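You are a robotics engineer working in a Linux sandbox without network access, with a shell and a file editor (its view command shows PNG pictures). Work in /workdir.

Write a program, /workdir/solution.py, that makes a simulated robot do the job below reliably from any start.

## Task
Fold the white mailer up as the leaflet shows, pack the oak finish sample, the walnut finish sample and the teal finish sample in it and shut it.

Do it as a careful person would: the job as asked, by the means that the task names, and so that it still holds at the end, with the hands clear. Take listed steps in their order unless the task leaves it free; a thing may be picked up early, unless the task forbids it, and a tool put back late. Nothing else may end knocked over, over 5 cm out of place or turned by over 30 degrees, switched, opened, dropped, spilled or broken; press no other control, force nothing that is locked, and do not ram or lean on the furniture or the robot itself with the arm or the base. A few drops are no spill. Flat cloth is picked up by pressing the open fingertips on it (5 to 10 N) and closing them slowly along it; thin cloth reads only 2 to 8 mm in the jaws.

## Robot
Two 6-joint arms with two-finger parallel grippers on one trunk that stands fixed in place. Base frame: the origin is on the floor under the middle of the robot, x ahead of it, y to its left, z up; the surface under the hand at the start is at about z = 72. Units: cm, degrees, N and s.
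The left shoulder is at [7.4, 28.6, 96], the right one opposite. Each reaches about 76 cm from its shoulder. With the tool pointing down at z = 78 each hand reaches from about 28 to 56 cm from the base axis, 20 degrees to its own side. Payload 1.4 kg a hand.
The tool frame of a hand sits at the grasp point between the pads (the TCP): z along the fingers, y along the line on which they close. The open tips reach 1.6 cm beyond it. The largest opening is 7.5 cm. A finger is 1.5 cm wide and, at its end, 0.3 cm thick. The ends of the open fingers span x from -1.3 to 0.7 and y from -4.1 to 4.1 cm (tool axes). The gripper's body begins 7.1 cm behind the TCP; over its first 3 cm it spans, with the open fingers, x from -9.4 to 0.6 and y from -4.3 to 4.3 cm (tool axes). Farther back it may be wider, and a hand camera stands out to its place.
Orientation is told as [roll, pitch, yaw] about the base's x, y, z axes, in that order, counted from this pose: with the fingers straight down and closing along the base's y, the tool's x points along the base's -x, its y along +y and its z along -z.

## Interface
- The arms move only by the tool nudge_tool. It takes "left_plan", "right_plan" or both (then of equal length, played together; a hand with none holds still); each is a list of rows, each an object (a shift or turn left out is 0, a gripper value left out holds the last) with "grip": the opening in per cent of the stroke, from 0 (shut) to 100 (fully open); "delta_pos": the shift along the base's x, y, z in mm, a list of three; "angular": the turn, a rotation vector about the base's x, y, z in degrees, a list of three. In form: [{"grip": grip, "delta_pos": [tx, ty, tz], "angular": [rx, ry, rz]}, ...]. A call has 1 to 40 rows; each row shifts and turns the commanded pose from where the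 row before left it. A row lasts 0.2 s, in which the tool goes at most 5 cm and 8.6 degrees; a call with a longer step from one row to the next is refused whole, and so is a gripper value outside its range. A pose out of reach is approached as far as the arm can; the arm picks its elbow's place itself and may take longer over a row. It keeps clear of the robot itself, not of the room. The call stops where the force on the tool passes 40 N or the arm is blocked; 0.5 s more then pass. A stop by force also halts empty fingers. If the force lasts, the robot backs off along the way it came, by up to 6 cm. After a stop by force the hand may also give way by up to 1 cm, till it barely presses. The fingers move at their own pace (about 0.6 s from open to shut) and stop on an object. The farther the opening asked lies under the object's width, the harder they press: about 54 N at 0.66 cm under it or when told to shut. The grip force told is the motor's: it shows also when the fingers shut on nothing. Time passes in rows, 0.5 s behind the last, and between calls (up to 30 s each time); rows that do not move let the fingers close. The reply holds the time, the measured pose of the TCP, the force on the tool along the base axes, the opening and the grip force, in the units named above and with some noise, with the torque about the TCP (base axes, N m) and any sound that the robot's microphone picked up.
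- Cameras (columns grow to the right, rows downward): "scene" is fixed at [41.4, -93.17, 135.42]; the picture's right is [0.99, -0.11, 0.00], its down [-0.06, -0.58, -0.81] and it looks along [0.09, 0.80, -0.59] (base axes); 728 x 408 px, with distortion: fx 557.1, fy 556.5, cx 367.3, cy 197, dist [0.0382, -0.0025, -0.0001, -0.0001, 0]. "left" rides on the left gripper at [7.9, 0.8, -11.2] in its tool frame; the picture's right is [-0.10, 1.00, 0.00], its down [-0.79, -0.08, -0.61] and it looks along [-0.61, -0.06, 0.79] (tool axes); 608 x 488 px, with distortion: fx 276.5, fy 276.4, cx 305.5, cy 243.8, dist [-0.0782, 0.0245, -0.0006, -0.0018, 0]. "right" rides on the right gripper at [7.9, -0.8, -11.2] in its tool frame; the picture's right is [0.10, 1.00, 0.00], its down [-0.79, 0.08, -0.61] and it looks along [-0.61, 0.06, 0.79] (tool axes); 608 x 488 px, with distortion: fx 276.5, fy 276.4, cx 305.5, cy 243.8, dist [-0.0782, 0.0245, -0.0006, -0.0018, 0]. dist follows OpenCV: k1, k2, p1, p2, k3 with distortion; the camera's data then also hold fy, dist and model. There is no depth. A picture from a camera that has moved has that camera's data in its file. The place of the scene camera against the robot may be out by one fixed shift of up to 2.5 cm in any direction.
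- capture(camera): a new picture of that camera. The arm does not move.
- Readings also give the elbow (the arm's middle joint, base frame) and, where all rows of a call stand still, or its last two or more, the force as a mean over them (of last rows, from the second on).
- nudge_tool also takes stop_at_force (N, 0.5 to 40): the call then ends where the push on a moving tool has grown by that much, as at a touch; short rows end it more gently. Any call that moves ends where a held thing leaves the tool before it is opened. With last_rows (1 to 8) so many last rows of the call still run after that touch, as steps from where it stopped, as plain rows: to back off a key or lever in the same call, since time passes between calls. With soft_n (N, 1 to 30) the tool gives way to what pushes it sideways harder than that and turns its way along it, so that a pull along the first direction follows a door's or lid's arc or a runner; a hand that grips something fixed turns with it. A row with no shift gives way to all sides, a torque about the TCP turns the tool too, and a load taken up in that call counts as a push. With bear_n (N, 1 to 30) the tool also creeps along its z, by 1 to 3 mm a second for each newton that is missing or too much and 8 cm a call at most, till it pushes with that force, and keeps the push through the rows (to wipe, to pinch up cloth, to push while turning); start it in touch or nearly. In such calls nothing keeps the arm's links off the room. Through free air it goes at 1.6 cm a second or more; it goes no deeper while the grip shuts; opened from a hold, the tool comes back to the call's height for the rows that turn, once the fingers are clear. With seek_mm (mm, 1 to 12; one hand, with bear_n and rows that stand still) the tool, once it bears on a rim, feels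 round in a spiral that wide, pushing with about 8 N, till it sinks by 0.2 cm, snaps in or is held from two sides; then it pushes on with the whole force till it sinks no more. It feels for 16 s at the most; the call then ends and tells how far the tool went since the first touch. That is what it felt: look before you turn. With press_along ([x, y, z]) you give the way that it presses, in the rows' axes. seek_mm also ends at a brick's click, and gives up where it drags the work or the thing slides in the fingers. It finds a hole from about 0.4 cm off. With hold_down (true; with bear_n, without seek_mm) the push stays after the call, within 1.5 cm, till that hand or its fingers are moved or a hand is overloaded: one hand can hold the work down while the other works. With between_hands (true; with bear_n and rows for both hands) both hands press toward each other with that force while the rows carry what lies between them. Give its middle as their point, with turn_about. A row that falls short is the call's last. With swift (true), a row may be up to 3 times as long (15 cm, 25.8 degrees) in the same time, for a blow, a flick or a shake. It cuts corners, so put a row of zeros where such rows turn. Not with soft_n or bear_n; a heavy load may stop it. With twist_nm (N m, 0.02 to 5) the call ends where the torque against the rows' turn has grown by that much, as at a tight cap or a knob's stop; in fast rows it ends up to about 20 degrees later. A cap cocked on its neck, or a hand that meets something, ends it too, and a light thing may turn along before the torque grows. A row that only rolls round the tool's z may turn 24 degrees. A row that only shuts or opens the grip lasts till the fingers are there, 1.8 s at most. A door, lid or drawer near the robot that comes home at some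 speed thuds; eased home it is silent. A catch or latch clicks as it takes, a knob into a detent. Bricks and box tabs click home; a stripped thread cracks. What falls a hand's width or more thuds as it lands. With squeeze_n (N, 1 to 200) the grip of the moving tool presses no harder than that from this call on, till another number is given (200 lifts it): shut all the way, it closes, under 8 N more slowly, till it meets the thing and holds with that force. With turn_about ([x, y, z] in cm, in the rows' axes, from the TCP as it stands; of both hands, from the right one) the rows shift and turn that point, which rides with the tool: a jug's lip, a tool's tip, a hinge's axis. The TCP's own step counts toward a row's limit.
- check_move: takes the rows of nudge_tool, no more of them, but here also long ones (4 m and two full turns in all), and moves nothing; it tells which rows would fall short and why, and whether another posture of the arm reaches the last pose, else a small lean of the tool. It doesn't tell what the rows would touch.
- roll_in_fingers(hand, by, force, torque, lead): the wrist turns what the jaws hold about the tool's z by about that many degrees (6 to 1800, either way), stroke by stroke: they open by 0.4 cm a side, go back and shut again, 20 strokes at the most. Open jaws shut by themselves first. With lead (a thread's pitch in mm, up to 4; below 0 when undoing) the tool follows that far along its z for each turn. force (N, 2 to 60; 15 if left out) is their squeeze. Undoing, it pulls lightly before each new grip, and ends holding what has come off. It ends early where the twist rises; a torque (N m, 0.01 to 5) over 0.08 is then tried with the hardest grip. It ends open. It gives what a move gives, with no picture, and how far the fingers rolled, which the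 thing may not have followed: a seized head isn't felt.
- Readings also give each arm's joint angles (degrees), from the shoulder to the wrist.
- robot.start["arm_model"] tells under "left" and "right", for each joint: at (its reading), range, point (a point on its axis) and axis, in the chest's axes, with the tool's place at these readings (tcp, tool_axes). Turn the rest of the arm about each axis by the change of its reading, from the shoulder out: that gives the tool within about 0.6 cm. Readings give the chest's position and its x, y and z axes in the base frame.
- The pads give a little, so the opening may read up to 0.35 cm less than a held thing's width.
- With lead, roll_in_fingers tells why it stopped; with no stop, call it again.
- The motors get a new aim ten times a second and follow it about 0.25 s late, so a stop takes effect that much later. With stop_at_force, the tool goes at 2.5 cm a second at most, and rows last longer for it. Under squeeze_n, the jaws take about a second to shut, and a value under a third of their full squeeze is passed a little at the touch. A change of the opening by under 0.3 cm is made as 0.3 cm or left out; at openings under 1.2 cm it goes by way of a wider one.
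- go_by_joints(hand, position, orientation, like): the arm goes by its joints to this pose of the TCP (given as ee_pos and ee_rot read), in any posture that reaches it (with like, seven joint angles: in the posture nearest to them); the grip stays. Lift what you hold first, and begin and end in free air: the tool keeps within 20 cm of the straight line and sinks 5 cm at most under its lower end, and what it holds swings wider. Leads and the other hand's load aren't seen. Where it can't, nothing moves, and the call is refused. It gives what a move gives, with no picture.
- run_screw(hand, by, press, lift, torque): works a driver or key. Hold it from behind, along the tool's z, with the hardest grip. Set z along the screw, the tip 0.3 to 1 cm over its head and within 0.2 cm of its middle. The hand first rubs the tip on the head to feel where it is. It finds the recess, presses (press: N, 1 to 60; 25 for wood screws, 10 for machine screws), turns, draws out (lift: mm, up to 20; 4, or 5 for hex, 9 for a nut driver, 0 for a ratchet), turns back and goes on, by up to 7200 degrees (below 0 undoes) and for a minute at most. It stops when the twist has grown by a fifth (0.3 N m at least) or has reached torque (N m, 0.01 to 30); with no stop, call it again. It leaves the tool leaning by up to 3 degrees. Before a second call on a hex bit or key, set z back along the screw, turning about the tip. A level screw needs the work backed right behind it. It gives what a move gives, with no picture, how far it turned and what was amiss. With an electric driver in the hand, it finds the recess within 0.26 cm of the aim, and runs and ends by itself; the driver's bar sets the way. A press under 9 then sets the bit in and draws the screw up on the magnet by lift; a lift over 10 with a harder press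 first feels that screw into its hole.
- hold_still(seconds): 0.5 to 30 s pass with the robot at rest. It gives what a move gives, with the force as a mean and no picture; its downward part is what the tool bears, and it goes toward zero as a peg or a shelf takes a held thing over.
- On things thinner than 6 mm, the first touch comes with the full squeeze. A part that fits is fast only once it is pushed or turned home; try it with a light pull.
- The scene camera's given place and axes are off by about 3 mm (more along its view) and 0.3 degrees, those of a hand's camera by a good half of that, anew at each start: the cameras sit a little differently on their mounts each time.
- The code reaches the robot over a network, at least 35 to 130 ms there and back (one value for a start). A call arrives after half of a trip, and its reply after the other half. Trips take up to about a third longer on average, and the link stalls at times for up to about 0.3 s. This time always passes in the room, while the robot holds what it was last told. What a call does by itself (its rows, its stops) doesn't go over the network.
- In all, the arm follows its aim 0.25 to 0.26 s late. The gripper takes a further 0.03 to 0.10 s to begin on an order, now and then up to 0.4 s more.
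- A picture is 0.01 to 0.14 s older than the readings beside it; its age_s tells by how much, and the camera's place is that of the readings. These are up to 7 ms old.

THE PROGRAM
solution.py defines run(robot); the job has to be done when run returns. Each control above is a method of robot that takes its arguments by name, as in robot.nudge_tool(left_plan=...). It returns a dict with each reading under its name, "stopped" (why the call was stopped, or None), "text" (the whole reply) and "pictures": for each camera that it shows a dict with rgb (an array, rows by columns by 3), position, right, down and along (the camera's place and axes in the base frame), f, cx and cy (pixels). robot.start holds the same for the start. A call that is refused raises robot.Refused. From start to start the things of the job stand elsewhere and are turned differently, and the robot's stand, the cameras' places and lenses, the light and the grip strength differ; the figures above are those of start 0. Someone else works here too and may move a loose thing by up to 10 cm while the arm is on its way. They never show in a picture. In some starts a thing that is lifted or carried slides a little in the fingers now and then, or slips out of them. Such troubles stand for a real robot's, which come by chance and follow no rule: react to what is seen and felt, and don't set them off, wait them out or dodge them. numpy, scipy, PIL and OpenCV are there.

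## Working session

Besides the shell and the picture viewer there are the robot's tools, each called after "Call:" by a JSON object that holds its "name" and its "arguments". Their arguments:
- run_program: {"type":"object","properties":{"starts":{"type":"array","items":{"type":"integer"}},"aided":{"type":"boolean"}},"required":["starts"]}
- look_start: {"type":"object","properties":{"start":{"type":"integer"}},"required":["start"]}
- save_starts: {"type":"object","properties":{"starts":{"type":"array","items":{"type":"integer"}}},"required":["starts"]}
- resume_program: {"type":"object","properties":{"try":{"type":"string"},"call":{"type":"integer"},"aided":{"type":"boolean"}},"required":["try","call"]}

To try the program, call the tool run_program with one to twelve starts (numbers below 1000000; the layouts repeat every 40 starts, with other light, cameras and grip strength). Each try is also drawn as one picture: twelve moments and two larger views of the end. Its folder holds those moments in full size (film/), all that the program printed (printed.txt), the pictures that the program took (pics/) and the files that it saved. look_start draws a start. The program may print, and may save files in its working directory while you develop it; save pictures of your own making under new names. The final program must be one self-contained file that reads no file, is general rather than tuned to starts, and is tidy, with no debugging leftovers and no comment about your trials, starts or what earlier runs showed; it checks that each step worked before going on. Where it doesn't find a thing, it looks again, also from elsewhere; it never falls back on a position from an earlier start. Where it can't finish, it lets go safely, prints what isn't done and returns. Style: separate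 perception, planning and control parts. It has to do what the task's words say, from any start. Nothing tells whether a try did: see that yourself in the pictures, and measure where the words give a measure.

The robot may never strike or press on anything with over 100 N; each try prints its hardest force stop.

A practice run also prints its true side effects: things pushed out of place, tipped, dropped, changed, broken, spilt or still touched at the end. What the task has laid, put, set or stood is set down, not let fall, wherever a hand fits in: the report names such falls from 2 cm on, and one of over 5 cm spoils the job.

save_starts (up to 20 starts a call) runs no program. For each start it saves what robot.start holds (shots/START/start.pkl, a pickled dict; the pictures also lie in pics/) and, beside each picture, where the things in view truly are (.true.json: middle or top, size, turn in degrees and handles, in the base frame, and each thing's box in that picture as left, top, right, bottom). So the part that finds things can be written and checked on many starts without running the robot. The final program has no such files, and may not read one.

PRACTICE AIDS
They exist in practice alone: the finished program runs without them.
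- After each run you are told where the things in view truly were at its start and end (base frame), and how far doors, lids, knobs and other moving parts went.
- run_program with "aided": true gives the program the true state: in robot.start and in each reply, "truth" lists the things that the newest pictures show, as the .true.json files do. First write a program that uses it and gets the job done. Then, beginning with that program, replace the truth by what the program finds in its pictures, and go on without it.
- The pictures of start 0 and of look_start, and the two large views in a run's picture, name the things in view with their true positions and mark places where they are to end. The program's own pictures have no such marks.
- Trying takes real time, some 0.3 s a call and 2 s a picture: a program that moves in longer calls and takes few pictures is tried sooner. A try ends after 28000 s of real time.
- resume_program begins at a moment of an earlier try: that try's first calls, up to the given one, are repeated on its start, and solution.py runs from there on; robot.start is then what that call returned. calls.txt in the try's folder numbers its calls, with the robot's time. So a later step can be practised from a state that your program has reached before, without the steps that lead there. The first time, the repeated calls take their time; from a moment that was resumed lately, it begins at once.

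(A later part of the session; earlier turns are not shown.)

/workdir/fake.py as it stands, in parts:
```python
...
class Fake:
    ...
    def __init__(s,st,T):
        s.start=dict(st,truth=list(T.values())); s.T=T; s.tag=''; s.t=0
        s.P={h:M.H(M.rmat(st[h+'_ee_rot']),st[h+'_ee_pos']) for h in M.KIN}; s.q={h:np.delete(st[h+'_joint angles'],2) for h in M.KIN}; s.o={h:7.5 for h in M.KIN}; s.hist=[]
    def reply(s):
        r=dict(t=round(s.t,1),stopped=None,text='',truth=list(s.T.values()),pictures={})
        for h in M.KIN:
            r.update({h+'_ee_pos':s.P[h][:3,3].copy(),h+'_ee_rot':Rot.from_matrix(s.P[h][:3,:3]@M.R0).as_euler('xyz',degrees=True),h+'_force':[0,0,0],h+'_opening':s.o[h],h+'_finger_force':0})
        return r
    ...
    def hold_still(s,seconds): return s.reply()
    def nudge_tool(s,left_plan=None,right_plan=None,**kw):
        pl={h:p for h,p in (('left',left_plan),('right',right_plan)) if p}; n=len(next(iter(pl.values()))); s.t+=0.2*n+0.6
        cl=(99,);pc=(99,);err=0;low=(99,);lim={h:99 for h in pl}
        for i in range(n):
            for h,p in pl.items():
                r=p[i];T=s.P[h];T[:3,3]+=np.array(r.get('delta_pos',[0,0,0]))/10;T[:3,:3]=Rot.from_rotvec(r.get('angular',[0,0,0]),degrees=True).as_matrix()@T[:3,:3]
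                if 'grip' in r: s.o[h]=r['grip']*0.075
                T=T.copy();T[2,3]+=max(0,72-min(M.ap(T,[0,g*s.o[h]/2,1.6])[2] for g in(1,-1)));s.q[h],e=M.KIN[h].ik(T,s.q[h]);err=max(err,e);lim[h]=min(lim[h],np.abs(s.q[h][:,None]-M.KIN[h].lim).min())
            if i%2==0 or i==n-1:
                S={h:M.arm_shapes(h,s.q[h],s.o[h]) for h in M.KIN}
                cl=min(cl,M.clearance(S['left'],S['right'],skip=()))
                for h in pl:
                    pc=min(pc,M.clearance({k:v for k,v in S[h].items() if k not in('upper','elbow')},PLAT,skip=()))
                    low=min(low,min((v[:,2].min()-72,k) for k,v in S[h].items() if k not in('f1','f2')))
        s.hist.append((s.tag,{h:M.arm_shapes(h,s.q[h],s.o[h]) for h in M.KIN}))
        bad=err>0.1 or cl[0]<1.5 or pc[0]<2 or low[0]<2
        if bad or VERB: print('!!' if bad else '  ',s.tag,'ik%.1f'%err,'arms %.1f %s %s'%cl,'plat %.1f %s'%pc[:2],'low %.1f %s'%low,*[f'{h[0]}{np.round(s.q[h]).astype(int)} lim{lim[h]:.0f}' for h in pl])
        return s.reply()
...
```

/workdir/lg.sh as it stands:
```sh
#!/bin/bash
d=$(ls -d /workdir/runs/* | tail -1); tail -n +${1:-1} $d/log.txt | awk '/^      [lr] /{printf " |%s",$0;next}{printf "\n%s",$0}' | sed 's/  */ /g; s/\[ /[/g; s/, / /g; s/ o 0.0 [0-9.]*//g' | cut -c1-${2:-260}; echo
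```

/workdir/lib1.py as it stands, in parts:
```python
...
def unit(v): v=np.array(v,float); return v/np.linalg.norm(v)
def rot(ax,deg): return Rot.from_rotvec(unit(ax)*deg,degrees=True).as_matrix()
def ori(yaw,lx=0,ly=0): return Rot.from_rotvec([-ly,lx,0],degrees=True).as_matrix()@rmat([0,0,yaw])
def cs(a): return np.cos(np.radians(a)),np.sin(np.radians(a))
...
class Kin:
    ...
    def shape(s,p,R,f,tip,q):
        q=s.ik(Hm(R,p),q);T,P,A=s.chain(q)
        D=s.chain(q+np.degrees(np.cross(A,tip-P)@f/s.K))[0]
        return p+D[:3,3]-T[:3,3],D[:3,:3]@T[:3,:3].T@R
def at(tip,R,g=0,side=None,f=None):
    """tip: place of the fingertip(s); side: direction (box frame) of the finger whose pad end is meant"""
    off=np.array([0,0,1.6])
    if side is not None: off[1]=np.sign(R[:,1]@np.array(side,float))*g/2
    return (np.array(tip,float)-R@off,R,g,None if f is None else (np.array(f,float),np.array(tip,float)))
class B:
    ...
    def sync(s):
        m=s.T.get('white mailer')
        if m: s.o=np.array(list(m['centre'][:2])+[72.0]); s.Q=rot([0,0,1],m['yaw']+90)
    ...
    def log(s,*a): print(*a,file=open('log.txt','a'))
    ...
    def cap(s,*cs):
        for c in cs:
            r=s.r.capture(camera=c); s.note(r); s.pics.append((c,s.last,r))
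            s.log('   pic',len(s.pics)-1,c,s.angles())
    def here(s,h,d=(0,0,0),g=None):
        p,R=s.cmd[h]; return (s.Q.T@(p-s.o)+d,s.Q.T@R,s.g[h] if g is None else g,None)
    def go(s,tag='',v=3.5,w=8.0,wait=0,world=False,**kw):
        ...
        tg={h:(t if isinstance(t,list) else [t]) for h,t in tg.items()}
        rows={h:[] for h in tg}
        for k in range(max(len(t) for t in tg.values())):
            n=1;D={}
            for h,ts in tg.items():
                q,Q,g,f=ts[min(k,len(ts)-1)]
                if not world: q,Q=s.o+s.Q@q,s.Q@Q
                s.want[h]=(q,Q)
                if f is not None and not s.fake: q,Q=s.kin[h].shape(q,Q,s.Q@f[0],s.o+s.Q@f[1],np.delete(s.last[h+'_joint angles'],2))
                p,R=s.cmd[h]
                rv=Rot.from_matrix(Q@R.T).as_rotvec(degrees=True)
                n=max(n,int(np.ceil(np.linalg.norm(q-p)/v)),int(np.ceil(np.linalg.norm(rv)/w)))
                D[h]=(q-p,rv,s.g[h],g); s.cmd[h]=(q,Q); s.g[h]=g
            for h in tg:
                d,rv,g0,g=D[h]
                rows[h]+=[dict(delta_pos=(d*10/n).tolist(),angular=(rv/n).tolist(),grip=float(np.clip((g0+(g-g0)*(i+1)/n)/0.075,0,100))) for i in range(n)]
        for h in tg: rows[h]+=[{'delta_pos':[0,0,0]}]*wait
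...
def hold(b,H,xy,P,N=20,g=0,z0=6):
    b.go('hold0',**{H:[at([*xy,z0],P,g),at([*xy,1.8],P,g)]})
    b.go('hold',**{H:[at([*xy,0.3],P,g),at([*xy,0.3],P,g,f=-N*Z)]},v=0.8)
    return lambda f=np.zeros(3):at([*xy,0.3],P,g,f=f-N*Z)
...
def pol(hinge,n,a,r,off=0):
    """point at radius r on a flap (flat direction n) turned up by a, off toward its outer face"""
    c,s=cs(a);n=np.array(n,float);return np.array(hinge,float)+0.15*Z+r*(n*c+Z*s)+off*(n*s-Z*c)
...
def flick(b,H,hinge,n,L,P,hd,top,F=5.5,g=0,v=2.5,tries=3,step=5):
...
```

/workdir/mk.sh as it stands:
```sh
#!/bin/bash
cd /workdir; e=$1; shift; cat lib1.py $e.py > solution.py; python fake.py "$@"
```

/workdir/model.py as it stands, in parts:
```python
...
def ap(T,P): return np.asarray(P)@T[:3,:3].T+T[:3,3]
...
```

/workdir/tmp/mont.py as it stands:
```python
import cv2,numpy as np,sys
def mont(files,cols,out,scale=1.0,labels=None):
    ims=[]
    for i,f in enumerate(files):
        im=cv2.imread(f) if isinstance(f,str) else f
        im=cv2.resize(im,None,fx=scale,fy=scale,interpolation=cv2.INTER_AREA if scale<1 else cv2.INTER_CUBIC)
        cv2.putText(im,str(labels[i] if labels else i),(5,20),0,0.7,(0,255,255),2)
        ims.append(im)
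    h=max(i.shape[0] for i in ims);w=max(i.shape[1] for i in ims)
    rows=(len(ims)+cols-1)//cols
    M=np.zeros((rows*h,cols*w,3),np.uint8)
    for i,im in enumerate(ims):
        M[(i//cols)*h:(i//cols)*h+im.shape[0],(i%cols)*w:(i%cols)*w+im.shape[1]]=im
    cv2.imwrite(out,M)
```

```bash
cd /workdir && ./lg.sh 1 220
```

```text
park t 3.7 M[0. 0. 0.1] -67 t0 | l [10.9 3. 12.1] e [-0.1 -0. 0.1] F [-3.2 1.6 0.4] | r [-16. -4. 12.2] e [0. -0. 0.2] F [1.3 -0.5 0.8]
hold0 t 5.3 M[0. 0. 0.1] -67 t0 | l [11.2 1. 2.2] e [0.2 0. 0.4] F [-0.1 0.9 0.3]
hold t 8.3 M[0. 0. 0.2] -67 t0 | l [10.9 1.3 0.2] e [-0.1 0.3 -0.1] F [-0.9 0.3 19.2]
 pic 0 scene M[0. 0. 0.2] -67 t0 
over t 9.9 M[0. 0. 0.2] -67 t0 | r [-13.9 -1.1 1.5] e [-0.3 -0.1 0.2] F [0.3 -0.1 -0.2]
down t 11.1 M[0. 0. 0.2] -67 t0 | r [-13.8 -1.2 0.2] e [-0.2 -0.2 0.7] F [-0.8 0.2 3.3]
push t 12.9 M[0. 0. 0.2] -67 t0 | l [10.6 1.1 0.2] e [-0.4 0.1 -0.1] F [-0.9 0.9 19.1] | r [-12.1 -1. 0.2] e [0.3 0. 0.2] F [-5.8 -2.9 4.5]
rise t 14.3 M[0.1 0.1 1.3] -67 t12 bw=11 fw=4 right hand out of reach approached as far as the arm can: row 4 (row 4: the arm would meet the other arm; short by 1.5 cm and 0.0 degrees) | r [-11.5 -1.1 4.3] e [-1.2 -0.1 -
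ease t 15.2 M[0.1 0.1 1.3] -67 t12 bw=11 fw=4 right hand out of reach approached as far as the arm can: row 1 (row 1: the arm would meet the other arm; short by 1.5 cm and 1.0 degrees) | l [10.7 1.2 0.2] e [-0.3 0.2 -0.1
RES 0 -0.84
 pic 1 scene M[0.1 0.1 1.3] -67 t12 bw=11 fw=4
out t 16.1 M[0.1 0.1 1.3] -67 t12 bw=11 fw=4 right hand out of reach approached as far as the arm can: row 1 (row 1: the arm would meet the other arm; short by 1.9 cm and 4.0 degrees) | r [-11.5 -1.1 4.3] e [-0.8 -0.1 3.
up t 17.9 M[1.5 0. 0.2] -66 t0 stopped in row 6 (right hand): the force on the tool passed its limit at 40 N (the readings are from after the stop); the commanded pose is now the measured one | r [-11.6 -1. 1.1] e [-17.3
 pic 2 scene M[1.5 0. 0.2] -66 t0 
dn t 27.9 M[1.7 0.1 0.2] -66 t0 | r [-9.3 -1.2 1.9] e [0. -0.2 0.1] F [-0.3 0.3 1.3]
 pic 3 scene M[1.7 0.1 0.2] -66 t0 
rel t 30.2 M[1.7 0.1 0.2] -66 t0 | l [3.2 4. 6.2] e [-0.3 0. -0.8] F [2.2 0.6 0.4]
rock t 32.1 M[1.7 0.1 0.2] -66 t0 | l [1.3 3.9 0.6] e [-0.1 -0.1 -0.3] F [1.1 -0.7 -0.6]
hold t 35.0 M[1.7 0.1 0.1] -66 t0 | l [1.4 4.3 0.3] e [-0.1 0.3 -0. ] F [-2.1 1.0 27.4]
 pic 4 scene M[1.7 0.1 0.1] -66 t0 
fw t 38.8 M[0. 0. 0.1] -66 t0 | r [-3.8 -1.6 1.8] e [-1. -0.6 -1.2] F [-2.6 -1.4 5.2]
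 pic 5 scene M[0. 0. 0.1] -66 t0 
rel t 41.2 M[0.1 -0. 0.1] -66 t0 | l [1.5 5.8 5.6] e [-0.5 -0.2 -0.4] F [-0.4 -0.2 -0.6] | r [-4.1 -1.4 1.4] e [-1.3 -0.4 -1.6] F [-3.5 -1.3 13.8]
side t 45.9 M[0.1 -0. 0.1] -66 t0 | l [11.7 7.6 1.7] e [-0.3 0.1 -0.1] F [-1.1 0.3 0.8]
 pic 6 scene M[0.1 -0. 0.1] -66 t0 
bw t 48.7 M[0.1 -0. 0.1] -66 t0 | l [3.7 7.6 4.2] e [-0.2 0.1 -0.5] F [0.9 0.8 -1.7]
 pic 7 scene M[0.1 -0. 0.1] -66 t0 
bw t 50.2 M[0.1 -0. 0.1] -66 t0 | l [0.8 8.6 1.5] e [-1.7 1.1 -2.3] F [-0.5 0.0 0.1]
 pic 8 scene M[0.1 -0. 0.1] -66 t0 
rel t 66.8 M[0.1 -0. 0.1] -66 t0 | l [9.7 20.1 12.2] e [-0.3 0.1 -0.8] F [-1.2 -1.2 0.8]
rel t 70.5 M[0.1 -0. 0.1] -66 t0 | r [-13.1 -1.1 8.5] e [-0.1 -0.1 -0.5] F [0.3 0.2 -0.6]
 pic 9 scene M[0.1 -0. 0.1] -66 t0 
 pic 10 left M[0.1 -0. 0.1] -66 t0 
 pic 11 right M[0.1 -0. 0.1] -66 t0 
```

View /workdir/tmp/top1.png

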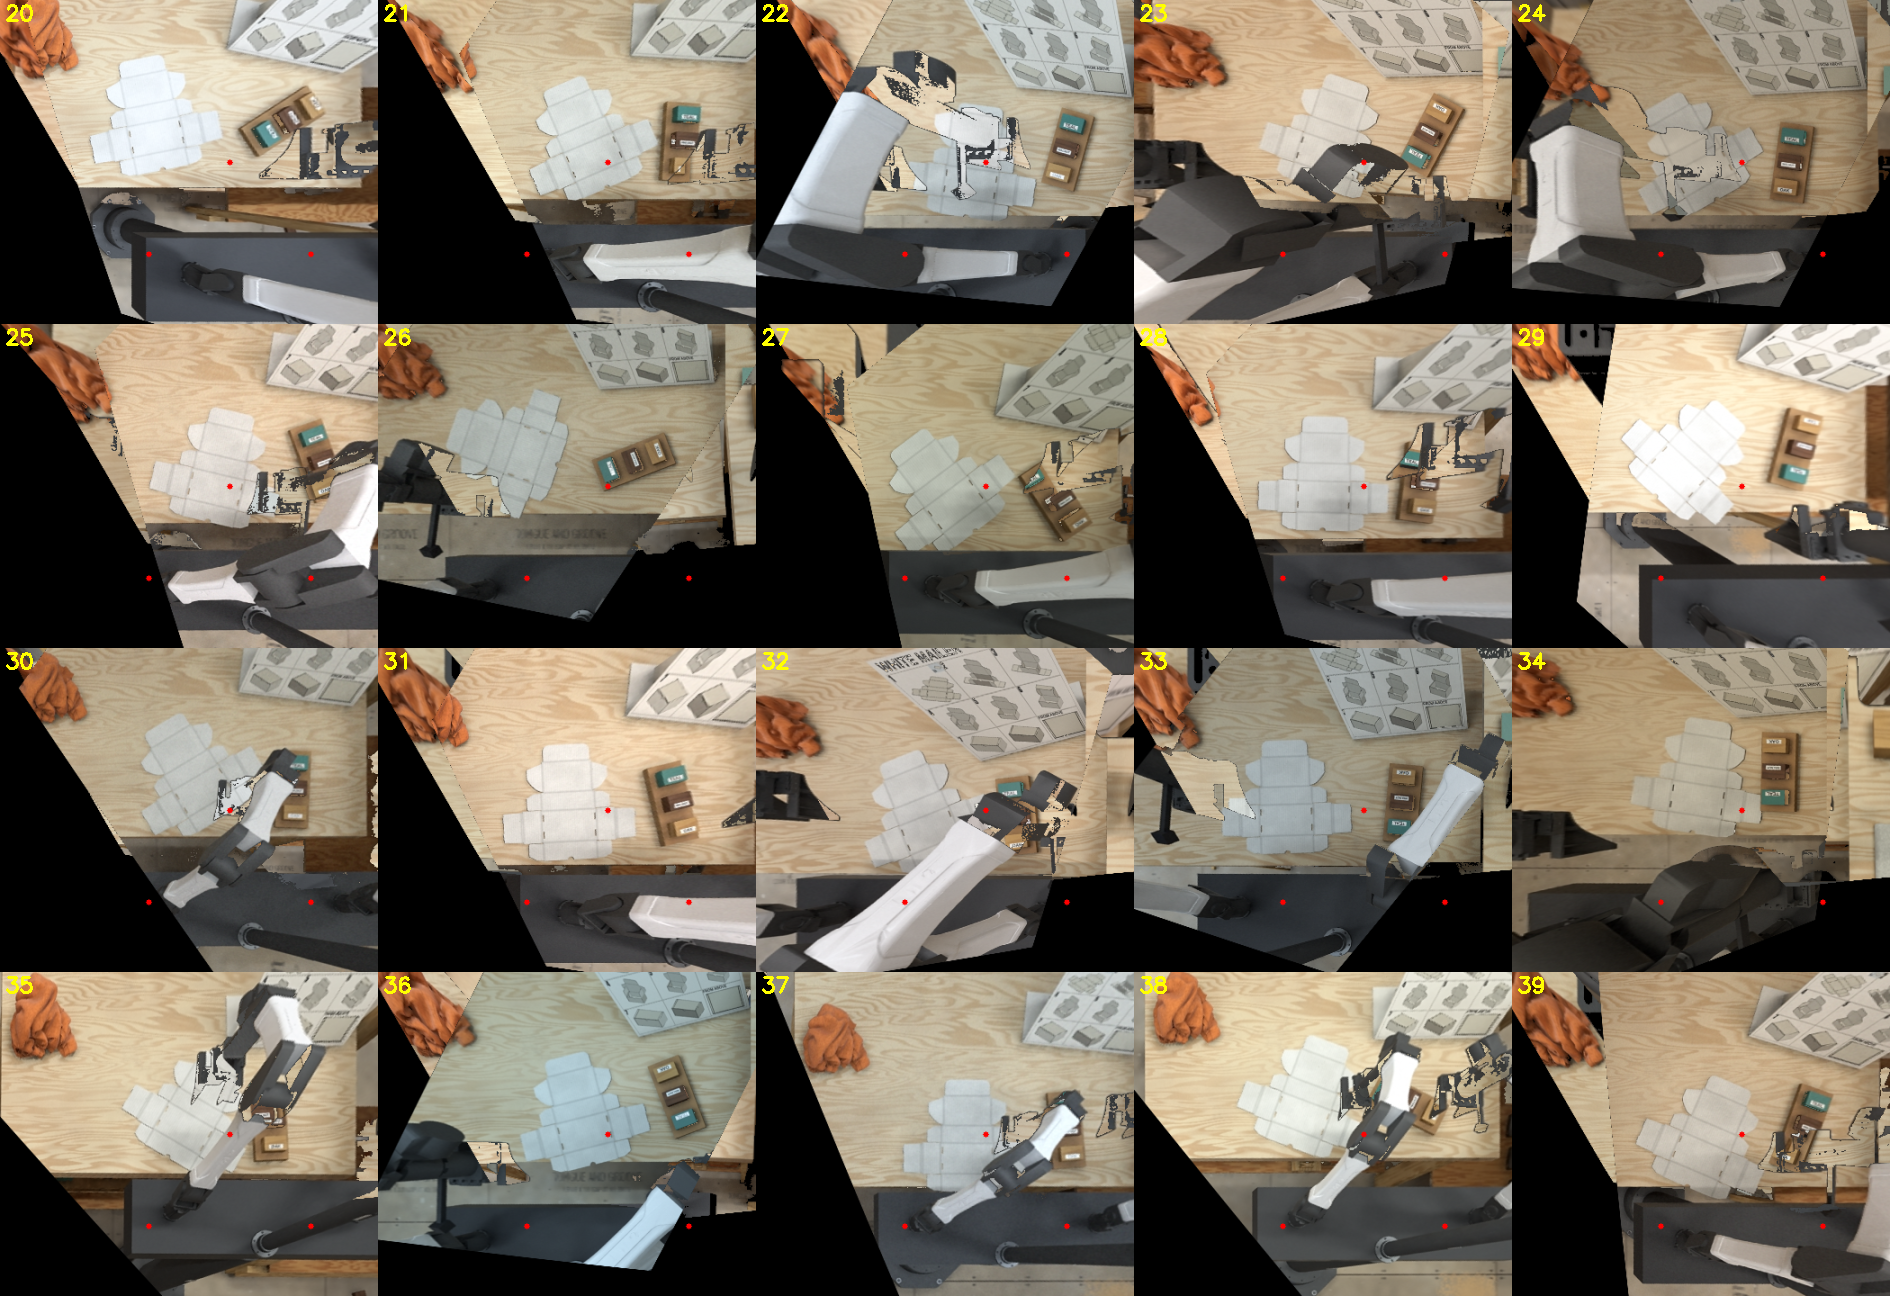

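```bash
cd /workdir && cat >> lib1.py <<'E'
J1=dict(L=np.array([6,30,96.]),R=np.array([6,-30,96.]))
def reach(H,p,R,rmax=50.5):
    d=unit((J1[H]-p)*[1,1,0])
    for a in range(0,60,2):
        Q=rot(np.cross(Z,d),a)@R
        if np.linalg.norm(p+Q@[-4.35,0,-25.65]-J1[H])<rmax: break
    return Q
def heading(b): return np.degrees(np.arctan2(b.Q[1,0],b.Q[0,0]))
def stroke(b,c1,turn,N=6):
    c0=b.o.copy();c1=np.array([*c1,72.]);b.Q=np.eye(3);b.o=np.zeros(3);T={};n=8
    for H,sg in (('L',1),('R',-1)):
        P=[c0+(c1-c0)*t+rot(Z,turn*(t-.5))@[0,sg*10,0.3] for t in np.linspace(0,1,n+1)]
        T[H]=(P,[reach(H,p,ori(0,0,sg*12)) for p in P])
    W=lambda i,z=0,f=None:{H:at(P[i]+Z*z,R[i],f=None if f is None else f*unit(P[max(i,1)]-P[max(i,1)-1])-N*Z) for H,(P,R) in T.items()}
    seq=lambda *ws:{H:[w[H] for w in ws] for H in T}
    b.go('over',**seq(W(0,8),W(0,1.5)))
    b.go('down',**seq(W(0),W(0,0,0)),v=0.8)
    b.go('drag',**seq(*[W(i,0,0.4*N) for i in range(n+1)]),v=2,wait=1)
    b.go('up',**seq(W(n,0,0),W(n,1.5),W(n,6)),v=2.5)
    b.cap('scene');b.sync()
def place(b,xy,hd):
    for k in range(4):
        turn=hd-heading(b);n=int(np.ceil(abs(turn)/66))
        if abs(turn)<4 and np.linalg.norm(b.o[:2]-xy)<1.5: break
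        c=np.array(xy,float) if n<=1 else np.array([xy[0],max(xy[1]+7,b.o[1])])
        stroke(b,c,turn/max(n,1))
        if b.fake: b.r.T['white mailer'].update(centre=[*c,72.1],yaw=b.r.T['white mailer']['yaw']+turn/max(n,1));b.sync()
E
python - <<'E'
import re
s=open('/workdir/lib1.py').read()
s=s.replace("if f is not None and not s.fake: q,Q=s.kin[h].shape(q,Q,s.Q@f[0],s.o+s.Q@f[1],np.delete(s.last[h+'_joint angles'],2))","if f is not None: q,Q=s.kin[h].shape(q,Q,s.Q@f[0],s.o+s.Q@f[1],np.delete(s.last[h+'_joint angles'],2))")
open('/workdir/lib1.py','w').write(s)
s=open('/workdir/fake.py').read()
s=s.replace("h+'_finger_force':0})","h+'_finger_force':0,h+'_joint angles':np.insert(s.q[h],2,0)})")
s=s.replace("T=T.copy();T[2,3]+=max(0,72-min(M.ap(T,[0,g*s.o[h]/2,1.6])[2] for g in(1,-1)));s.q[h],e","s.sunk[h]=max(0,72-min(M.ap(T,[0,g*s.o[h]/2,1.6])[2] for g in(1,-1)));s.q[h],e")
s=s.replace("s.hist=[]","s.hist=[]; s.sunk={}")
s=s.replace("min((v[:,2].min()-72,k)","min((v[:,2].min()-72+s.sunk[h],k)")
open('/workdir/fake.py','w').write(s)
E
cat > e7.py <<'E'
def main(b):
    b.go('shut',L=b.here('left',g=0),R=b.here('right',g=0))
    place(b,(41,11),80)
    X=np.array([1.,0,0]);y=0
    HL=ori(-80,12,0)
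    b.go('park',R=at([-14,y,8],ori(-90,-10,0)),L=at([11,0,8],HL))
    hd=hold(b,'L',(11,0),HL,20)
    b.cap('scene');b.sync()
    if not flick(b,'R',[5.65,y,0],-X,17.78,ori(-90,2,-3),hd,28,step=7): return
    b.cap('scene')
    HB=[5.65,y,0];HF=[-5.65,y,0]
    P=lambda l:ori(-90,-l,l*0.2)
    b.go('out',R=[at([-14.5,y,9],P(10)),at([-14.5,y,3],P(35)),at([-13,y,1.0],P(42)),at([-10.7,y,1.0],P(42))],v=2.5)
    up=lambda a:at(pol(HB,-X,a,np.interp(a,[5,30,80],[16.3,16,13.5]),0.4),P(np.interp(a,[5,60],[42,55])))
    b.go('up',R=[up(a) for a in np.arange(8,93,7)],v=2.5)
    b.cap('scene');b.r.hold_still(seconds=5)
    b.go('dn',R=[up(a) for a in np.arange(88,20,-7)]+[at([-9.3,y,1.8],P(45))],v=3)
    b.cap('scene')
    H2=ori(-80,12,0)
    b.go('rel',L=[at([11,0,0.3],HL),at([9,0,4],HL),at([3.5,0,7],H2)],v=2)
    b.go('rock',L=[at(pol([5.65,0,0],-X,a,4.3,-0.15),H2) for a in (50,35,20,8)],v=1.2)
    b.go('hold',L=[at([1.5,0,0.3],H2),at([1.5,0,0.3],H2,f=-24*Z)],v=0.8)
    b.cap('scene');b.sync()
    fw=lambda a,f=None:at(pol(HF,-X,a,np.interp(a,[30,140],[4.3,4.0]),0.4),P(np.interp(a,[30,140],[45,55])),f=f)
    b.go('fw',R=[fw(a) for a in np.arange(40,141,10)]+[fw(140,[2,0,-6])],v=1.5)
    b.cap('scene')
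    S=ori(-90,68,12)
    b.go('rel',L=[at([1.5,0,0.3],H2),at([2,3,6],H2)],R=[fw(140,[2,0,-6]),fw(140,[2,0,-14])],v=2)
    b.go('side',L=[at([6,6,22],H2),at([26,4,22],ori(-90,30,12)),at([26,1,8],S),at([11,0,3.7],S)],v=4.5)
    b.cap('scene')
    bw=lambda a,f=None:at(pol([5.65,0,0],X,a,4.8,0.4),ori(-90,np.interp(a,[70,140],[68,35]),12),f=f)
    b.go('bw',L=[bw(a) for a in np.arange(50,121,10)],v=1.5)
    b.cap('scene')
    b.go('bw',L=[bw(130),bw(140),bw(140,[-2,0,-5])],v=1.5)
    b.cap('scene');b.r.hold_still(seconds=12)
    b.go('rel',L=[bw(a) for a in np.arange(140,69,-10)]+[at([14,0,6],S)],v=2.5)
    b.go('rel',R=[fw(a) for a in np.arange(140,69,-10)]+[at([-13,y,9],P(40))],v=2.5)
    b.cap('scene','left','right')
E
./mk.sh e7 21
```

```text
!! side ik16.7 arms 14.0 f2 rail plat 14.9 cam low 1.2 cam l[-12  68  77  64  24 -40] lim0
time 56
```

```bash
cd /workdir && cat >> lib1.py <<'E'
def lean(a,d,yaw):
    """lean by a toward direction d (deg); yaw counted from d"""
    c,s=cs(d);return ori(d+yaw,a*c,a*s)
E
python - <<'E'
s=open('/workdir/e7.py').read()
s=s.replace("S=ori(-90,68,12)","S=lean(64,25,-90)")
s=s.replace("L=[at([6,6,22],H2),at([26,4,22],ori(-90,30,12)),at([26,1,8],S),at([11,0,3.7],S)],v=4.5","L=[at([4,8,10],H2),at([9,19,9],lean(30,25,-90)),at([13,18,4],S),at([12.5,4,3.2],S)],v=4.5")
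s=s.replace("pol([5.65,0,0],X,a,4.8,0.4),ori(-90,np.interp(a,[70,140],[68,35]),12)","pol([5.65,4,0],X,a,4.8,0.4),lean(np.interp(a,[70,140],[64,35]),25,-90)")
s=s.replace("at([14,0,6],S)","at([12,6,6],S)")
s=s.replace("P=lambda l:ori(-90,-l,l*0.2)","P=lambda l:lean(l,170,90)")
open('/workdir/e7.py','w').write(s)
E
./mk.sh e7 21
```

```text
!! side ik0.0 arms 13.3 f2 rail plat 0.0 cam low 3.1 rail l[-18  52 111  24  26  -7] lim24
time 56
```

```bash
cd /workdir && sed -i 's/lean(30,25,-90)),at(\[13,18,4\],S)/lean(30,10,-90)),at([14,17,7],lean(50,10,-90)),at([13.5,10,3.5],lean(62,15,-90))/; s/lean(64,25,-90)/lean(64,15,-90)/; s/\[64,35\]),25,-90)/[64,35]),15,-90)/; s/at(\[9,19,9\]/at([9,17,12]/' e7.py && ./mk.sh e7 21 -v | tail -12
```

```text
   dn ik0.0 arms 7.2 rail f2 plat 9.8 cam low 4.9 rail r[ 29  45 119 -21  62  58] lim46
   rel ik0.0 arms 13.2 f2 f1 plat 16.4 cam low 6.9 root l[16 42 89 48 78 16] lim40
   rock ik0.0 arms 10.1 f2 f1 plat 15.6 cam low 7.8 root l[19 50 91 38 78 19] lim42
   hold ik0.0 arms 9.9 rail f1 plat 13.8 cam low 6.9 root l[19 57 94 33 85 18] lim51
   fw ik0.0 arms 3.4 rail f1 plat 9.3 cam low 2.2 rail r[ 34  53 114 -31  64  66] lim51
   rel ik0.0 arms 5.9 f2 f1 plat 7.6 cam low 2.2 rail l[19 38 99 41 78 19] lim47 r[ 34  56 116 -25  67  65] lim52
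   side ik0.0 arms 13.3 f2 rail plat 2.9 cam low 3.1 rail l[-16  59  96  48  28 -25] lim26
   bw ik0.0 arms 13.3 f2 rail plat 10.6 cam low 3.3 rail l[  3  38 117  17  47  11] lim24
   bw ik0.0 arms 11.8 f2 f1 plat 10.0 cam low 7.2 rail l[  9  38 117  17  58  16] lim50
   rel ik0.0 arms 11.9 f2 rail plat 9.9 cam low 5.2 rail l[-17  52 103  49  29 -26] lim24
   rel ik0.0 arms 16.1 f2 f1 plat 8.2 cam low 3.0 rail r[ 25  29 120   0  63  53] lim51
time 55
```

Call:
{"name": "run_program", "arguments": {"starts": [21], "aided": true}}

```text
start 21: the program ran to its end; ended at 113 s after 68 calls; force stops 2, the hardest at 42 N; side effects: none; picture: runs/026_start21/film.png
truly, at the start (base frame, cm): white mailer middle [40.7, 5.3, 72.1], turned -67.0 degrees; oak finish sample middle [36.9, -24.5, 74.2], turned -94.0 degrees; white mailer inside top [41.0, 5.5, 72.3], turned -67.0 degrees; walnut finish sample middle [45.8, -25.0, 74.2], turned -94.0 degrees; teal finish sample middle [54.8, -25.6, 74.2], turned -94.0 degrees; white mailer front wall middle [32.5, 1.8, 72.1], turned to 0.0 degrees (shut 90.0, open 0.0); white mailer left front ear middle [27.9, 12.9, 72.1], turned to -0.0 degrees (shut 90.0, open 0.0); sample board middle [45.8, -25.0, 72.7], turned -94.0 degrees; white mailer right front ear middle [37.3, -9.2, 72.1], turned to -0.0 degrees (shut 90.0, open 0.0); white mailer left outer wall middle [35.5, 17.3, 72.1], turned to -0.0 degrees (shut 90.0, open 0.0); white mailer right inner wall middle [48.6, -13.3, 72.1], turned to 0.0 degrees (shut 90.0, open 0.0); white mailer left wall top middle [34.1, 20.6, 72.1], turned to 0.0 degrees (shut 90.0, open 0.0); white mailer right wall top middle [47.2, -10.0, 72.1], turned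 to 0.0 degrees (shut 90.0, open 0.0); white mailer right outer wall middle [45.8, -6.7, 72.1], turned to -0.0 degrees (shut 90.0, open 0.0); white mailer left inner wall middle [32.7, 23.9, 72.1], turned to 0.0 degrees (shut 90.0, open 0.0); white mailer back wall middle [48.9, 8.8, 72.1], turned to -0.0 degrees (shut 90.0, open 0.0)
truly, at the end (base frame, cm): white mailer middle [41.3, 12.3, 75.9], turned -33.0 degrees; oak finish sample middle [36.9, -24.5, 74.2], turned -94.0 degrees; white mailer inside top [41.5, 12.7, 75.8], turned -33.0 degrees; walnut finish sample middle [45.8, -25.0, 74.2], turned -94.0 degrees; teal finish sample middle [54.8, -25.6, 74.2], turned -94.0 degrees; white mailer left back ear middle [35.3, 25.1, 72.2], turned to 0.1 degrees (shut 90.0, open 0.0); white mailer left lid wing middle [41.0, 32.0, 72.2], turned to 0.5 degrees (shut 90.0, open 0.0); white mailer front wall middle [37.7, 6.7, 81.8], turned to 1.1 degrees (shut 90.0, open 0.0); white mailer right front ear middle [47.8, 0.2, 81.7], turned to 0.1 degrees (shut 90.0, open 0.0); white mailer back wall middle [45.4, 18.6, 72.2], turned to 40.7 degrees (shut 90.0, open 0.0); white mailer left outer wall middle [30.4, 19.5, 75.9], turned to 0.3 degrees (shut 90.0, open 0.0); white mailer lid middle [50.2, 25.9, 72.2], turned to 0.2 degrees (shut 90.0, open 0.0); white mailer left wall top middle [27.4, 21.5, 75.9], turned to -0.1 degrees (shut 90.0, open 0.0); white mailer left inner wall middle [24.4, 23.4, 75.9], turned to -0.1 degrees (shut 90.0, open 0.0); white mailer right outer wall middle [52.3, 5.1, 75.9], turned to 0.3 degrees (shut 90.0, open 0.0); white mailer left front ear middle [27.7, 13.4, 81.7], turned to -0.0 degrees (shut 90.0, open 0.0)
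truly, parts that move: white mailer front wall turns from 90 (shut) to 0 (open) degrees: 0 at the start, 0 to 13.9 on the way, 1.1 at the end; white mailer left front ear turns from 90 (shut) to 0 (open) degrees: -0 at the start, -0 to -0 on the way, -0 at the end; white mailer right front ear turns from 90 (shut) to 0 (open) degrees: -0 at the start, -0 to 0.1 on the way, 0.1 at the end; white mailer left outer wall turns from 90 (shut) to 0 (open) degrees: -0 at the start, -0 to 0.8 on the way, 0.3 at the end; white mailer right inner wall turns from 90 (shut) to 0 (open) degrees: 0 at the start, 0 to 0 on the way, 0 at the end; white mailer left wall top turns from 90 (shut) to 0 (open) degrees: 0 at the start, -0.1 to 0 on the way, -0.1 at the end; white mailer right wall top turns from 90 (shut) to 0 (open) degrees: 0 at the start, 0 to 0 on the way, -0 at the end; white mailer right outer wall turns from 90 (shut) to 0 (open) degrees: -0 at the start, -0 to 0.7 on the way, 0.3 at the end
```

```bash
cd /workdir && ./lg.sh 1 220
```

```text
shut t 1.4 M[0. 0. 0.1] -67 t0 | l [-13.5 3.2 22.5] e [-0. -0. -0.] F [0.2 0.1 -1.1] | r [-19.1 -22.7 22.6] e [0. -0. 0.] F [0.4 0.4 -0.3]
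over t 4.1 M[40.7 5.3 72.1] -67 t0 | l [45.8 14.2 74.1] e [0.3 0.1 0.3] F [0.1 0.2 0.6] | r [36.4 -3.3 74. ] e [0.4 0.2 0.2] F [0.3 -0.4 0.7]
down t 5.7 M[40.7 5.3 72.1] -67 t0 | l [45.7 14.3 72.3] e [0.2 0.2 0. ] F [0.6 0.6 6.2] | r [36.1 -3.5 72.4] e [0.2 -0. 0.1] F [-1.1 0.3 4.9]
drag t 8.3 M[41.4 9. 72.1] -37 t0 | l [37.2 19.7 72.3] e [1. -0.1 -0. ] F [2.7 -0.1 5.8] | r [45.2 1.5 72.5] e [-0.5 -0.7 0.2] F [-2.2 -2.9 7.2]
up t 10.0 M[41.4 9. 72.1] -37 t0 | l [35.9 19.8 78.2] e [-0.3 0. -0.1] F [-0.1 -0.1 -0.9] | r [45.8 2.3 78.1] e [-0. 0. -0.2] F [0.3 0.3 -0.1]
 pic 0 scene M[41.4 9. 72.1] -37 t0 
over t 11.8 M[41.4 9. 72.1] -37 t0 | l [43.9 18.6 74. ] e [0.2 -0.1 0.2] F [-0.8 0.0 0.1] | r [39.3 -0.6 74.1] e [0.3 0.2 0.3] F [-1.7 -2.0 0.7]
down t 13.4 M[41.4 9. 72.1] -37 t0 | l [43.8 18.8 72.3] e [0.1 0. 0. ] F [0.4 -0.4 5.5] | r [39.3 -0.7 72.4] e [0.2 0. 0.1] F [-1.8 -0.7 8.1]
drag t 16.1 M[41.3 10.4 72.1] -26 t0 | l [40.2 20.5 72.3] e [1.6 -0.2 -0. ] F [3.3 0.4 4.9] | r [42. 0.8 72.4] e [-1.3 -0.5 0.1] F [-4.4 -1.9 6.3]
up t 17.7 M[41.3 10.4 72.2] -26 t0 | l [38.4 20.9 78.2] e [-0.3 0.2 -0.1] F [0.7 0.5 -0.8] | r [43.2 1.4 78. ] e [-0.2 0.2 -0.3] F [-2.7 -1.1 -0.6]
 pic 1 scene M[41.3 10.4 72.2] -26 t0 
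over t 19.3 M[41.3 10.4 72.2] -26 t0 | l [42.6 20.4 73.9] e [-0.1 0.1 0.1] F [-0.2 0.8 0.8] | r [40.1 0.6 73.8] e [0.2 0.1 0. ] F [0.3 0.4 -0.3]
down t 21.0 M[41.3 10.4 72.1] -26 t0 | l [42.6 20.5 72.3] e [-0.1 0.2 0. ] F [0.5 -1.0 5.9] | r [40. 0.5 72.4] e [0.1 0. 0.1] F [-1.3 -1.4 6.0]
drag t 23.7 M[41.2 10.7 72.2] -23 t0 | l [41.3 20.9 72.3] e [1.7 -0. -0. ] F [3.0 0.0 5.1] | r [41.2 0.6 72.4] e [-1.2 -0.5 0.1] F [-2.3 -0.7 6.6]
up t 25.3 M[41.2 10.7 72.2] -23 t0 | l [39.6 21.1 78. ] e [0. 0.2 -0.3] F [-0.2 0.5 -0.1] | r [42.1 1.2 78. ] e [-0.3 0.1 -0.3] F [-1.5 -0.9 -0.9]
 pic 2 scene M[41.2 10.7 72.2] -23 t0 
over t 26.7 M[41.2 10.7 72.2] -23 t0 | l [42.2 20.6 73.8] e [-0.1 -0. -0. ] F [-0.9 0.0 0.3] | r [40.2 1.2 74. ] e [0.2 0.5 0.2] F [0.7 0.4 0.6]
down t 28.3 M[41.2 10.7 72.1] -23 t0 | l [42.3 20.8 72.3] e [-0.1 0.1 0. ] F [1.1 0.6 6.3] | r [40.2 0.9 72.4] e [0.1 0.1 0.1] F [-1.8 0.9 5.8]
drag t 31.0 M[41.2 10.8 72.2] -21 t0 | l [41.5 20.8 72.3] e [1.6 -0.1 -0. ] F [3.8 0.3 4.0] | r [40.9 0.8 72.4] e [-1.2 -0.2 0.1] F [-4.4 -1.5 5.6]
up t 32.6 M[41.3 10.7 72.2] -21 t0 | l [39.5 20.9 78. ] e [-0.3 -0. -0.3] F [-1.9 0.8 0.3] | r [42. 1.4 78.1] e [-0.1 0.3 -0.2] F [-2.1 -0.2 -0.4]
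 pic 3 scene M[41.3 10.7 72.2] -21 t0 
park t 34.0 M[0. 0. 0.2] -21 t0 | l [11. 0.2 8.2] e [-0. 0.2 0.2] F [-2.7 1.3 -0.4] | r [-14. -0.1 7.7] e [-0. -0.1 -0.3] F [2.0 1.2 0.3]
hold0 t 35.2 M[0. 0. 0.2] -21 t0 | l [11. -0.1 2. ] e [0. -0.1 0.2] F [-0.7 -0.5 -0.2]
hold t 37.7 M[0. 0. 0.2] -21 t0 | l [11.3 0.1 0.3] e [0.3 0.1 0. ] F [0.3 -0.4 20.8]
 pic 4 scene M[0. 0. 0.2] -21 t0 
over t 39.1 M[0. 0. 0.2] -21 t0 | r [-13.7 0.1 1.6] e [-0.1 0.1 0.3] F [-1.3 -1.5 0.4]
down t 40.4 M[0. 0. 0.2] -21 t0 | r [-13.7 0.1 0.1] e [-0.1 0.1 0.6] F [-1.8 -1.0 2.9]
push t 42.0 M[0. 0. 0.2] -21 t0 | l [11. 0.1 0.3] e [0. 0.1 0. ] F [0.2 0.0 20.8] | r [-11.4 -0.1 0.2] e [0.9 -0.1 0.2] F [-2.3 -4.3 2.3]
rise t 43.6 M[0. 0. 0.2] -21 t0 | r [-7. -0.3 8.3] e [3.3 -0.3 -0.1] F [-3.1 -2.4 0.1]
ease t 44.9 M[0. 0. 0.2] -21 t0 | l [11.2 0.1 0.3] e [0.2 0.1 -0. ] F [-1.1 0.2 20.5] | r [-11.1 0.2 8.6] e [-0.8 0.2 0.2] F [1.2 0.8 0.2]
RES 0 -2.93
back t 45.9 M[0. 0. 0.2] -21 t0 | r [-13.4 -0. 4.9] e [0.3 -0. -0.1] F [1.7 1.5 0.0]
over t 46.9 M[0. 0. 0.2] -21 t0 | r [-13.2 -0.1 1.7] e [0.4 -0.1 0.4] F [-0.8 0.2 1.7]
down t 48.2 M[0. 0. 0.2] -21 t0 | r [-13.2 -0. 0.1] e [0.3 -0. 0.6] F [-0.3 -0.5 3.2]
push t 49.9 M[0. 0. 0.2] -21 t0 | l [11.1 0.1 0.3] e [0.1 0.1 0. ] F [0.0 1.3 20.9] | r [-11.5 -0.2 0.2] e [0.9 -0.2 0.2] F [-3.0 -5.4 4.2]
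rise t 51.6 M[0. 0. 0.2] -21 t0 fw=0 | r [-7.2 -0.5 8.1] e [3.1 -0.5 -0.2] F [1.3 0.3 -0.7]
ease t 52.8 M[0. 0. 0.2] -21 t0 fw=0 | l [11.3 0.1 0.3] e [0.3 0.1 0. ] F [0.0 -0.9 21.4] | r [-11.2 0.3 8.8] e [-0.9 0.3 0.4] F [1.8 2.0 -0.4]
RES 1 -2.85
back t 53.8 M[0. 0. 0.2] -21 t0 fw=0 | r [-13.5 -0. 4.8] e [0.2 -0. -0.2] F [1.2 0.6 -0.2]
over t 54.9 M[0. 0. 0.2] -21 t0 fw=0 | r [-13.3 -0.1 1.6] e [0.3 -0.1 0.3] F [0.6 -0.3 0.4]
down t 56.1 M[0. 0. 0.2] -21 t0 fw=0 | r [-13.3 -0.1 0.1] e [0.3 -0.1 0.6] F [0.2 -0.8 3.3]
push t 57.7 M[0. 0. 0.1] -21 t0 | l [11.1 0.1 0.3] e [0.1 0.1 0. ] F [0.1 0.6 20.3] | r [-11.4 -0.3 0.2] e [1. -0.3 0.2] F [0.0 -2.8 2.0]
rise t 59.4 M[0.5 -0. 2.6] -21 t24 bw=23 fw=6 l=1 | r [-9.6 -0.2 8.1] e [0.7 -0.2 -0.2] F [-3.0 -5.0 0.1]
ease t 60.8 M[0. 0. 0.4] -21 t3 bw=3 l=1 | l [11.2 0.1 0.3] e [0.2 0.1 0. ] F [-2.0 0.3 19.5] | r [-11.4 0.3 8.7] e [-1.1 0.3 0.4] F [-1.1 -1.8 0.0]
RES 2 -0.73
 pic 5 scene M[0. 0. 0.4] -21 t3 bw=3 l=1
out t 63.6 M[0. 0. 0.4] -21 t3 bw=2 l=1 | r [-11.2 0. 0.9] e [-0.5 0. -0.1] F [-1.4 -6.2 4.7]
up t 66.8 M[5.6 -0.2 5.8] -19 t83 bw=83 fw=2 l=1 row=1 | r [5.1 -0. 13.1] e [-0.6 -0. -0.6] F [-1.3 -2.9 -0.4]
 pic 6 scene M[5.6 -0.2 5.8] -19 t83 bw=83 fw=2 l=1 row=1
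dn t 75.6 M[2.2 -0.3 4. ] -19 t43 bw=42 fw=1 l=1 row=1 | r [-9.4 0.1 1.9] e [-0.1 0.1 0.1] F [-1.4 0.6 0.6]
 pic 7 scene M[2.2 -0.3 4. ] -19 t43 bw=42 fw=1 l=1 row=1
rel t 78.4 M[2.1 -0.3 4. ] -19 t42 bw=42 fw=1 low=1 l=1 row=1 | l [3.8 -0.1 6.7] e [0.3 -0.1 -0.3] F [0.3 -0.6 -0.3]
rock t 80.3 M[0.6 -0.3 1.1] -19 t9 bw=39 fw=2 low=1 row=1 | l [2. -0.2 1.2] e [0.6 -0.2 0.3] F [1.1 0.0 1.7]
hold t 82.9 M[0.6 -0.3 0.1] -19 t0 bw=39 fw=14 low=1 row=1 | l [2.1 -0.1 0.3] e [0.6 -0.1 -0. ] F [-1.1 -0.4 24.6]
 pic 8 scene M[0.6 -0.3 0.1] -19 t0 bw=39 fw=14 low=1 row=1
fw t 85.6 M[0.8 -0.1 0.7] -18 t6 bw=38 stopped in row 10 (right hand): the force on the tool passed its limit at 42 N (the readings are from after the stop); the commanded pose is now the measured one | r [-10.1 0.9 1.3]
 pic 9 scene M[0.8 -0.1 0.7] -18 t6 bw=38
rel t 86.9 M[1. -0.1 0.5] -18 t4 bw=38 fw=1 stopped in row 3 (right hand): the force on the tool passed its limit at 42 N (the readings are from after the stop); the commanded pose is now the measured one | l [2. 0.1 0.9
side t 90.2 M[-0.4 0.8 3.7] -35 t38 bw=38 fw=1 llw=0 | l [12.5 4. 3.3] e [0. -0. 0.1] F [-2.2 -1.5 0.6]
 pic 10 scene M[-0.4 0.8 3.7] -35 t38 bw=38 fw=1 llw=0
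bw t 92.9 M[-0.4 0.8 3.7] -35 t38 bw=38 fw=1 llw=0 | l [3.4 4. 4.1] e [-0.2 -0. -0.4] F [1.1 0.6 -0.8]
 pic 11 scene M[-0.4 0.8 3.7] -35 t38 bw=38 fw=1 llw=0
bw t 94.3 M[-1. 1. 2.9] -35 t29 bw=37 fw=1 llw=0 | l [2.1 4.5 2.4] e [-0.2 0.5 -1.2] F [-1.7 0.0 0.8]
 pic 12 scene M[-1. 1. 2.8] -35 t28 bw=37 fw=1 llw=0
rel t 109.7 M[-0.5 0.9 3.6] -35 t38 bw=37 fw=1 llw=0 | l [11.9 5.8 6.1] e [-0.1 -0.2 0.1] F [-0.7 -0.5 0.3]
rel t 112.9 M[1. 0.9 3.9] -33 t41 bw=41 fw=1 llw=0 | r [-12.7 0.1 9. ] e [0.3 0.1 -0. ] F [0.1 -0.9 -1.4]
 pic 13 scene M[1. 0.9 3.9] -33 t41 bw=41 fw=1 llw=0
 pic 14 left M[1. 0.9 3.9] -33 t41 bw=41 fw=1 llw=0
 pic 15 right M[1. 0.9 3.9] -33 t41 bw=41 fw=1 llw=0
```

```bash
cd /workdir && python - <<'E'
import pickle,numpy as np,sys
sys.path.insert(0,'tmp')
from mont import mont
L=pickle.load(open('runs/026_start21/log.pkl','rb'))
mont([np.ascontiguousarray(L[i][2]['pictures'][L[i][0]]['rgb'][100:380,230:520,::-1]) for i in (5,6,7,8,9,10)],3,'tmp/z.png',2,[5,6,7,8,9,10])
E
```

```text
(no output)
```

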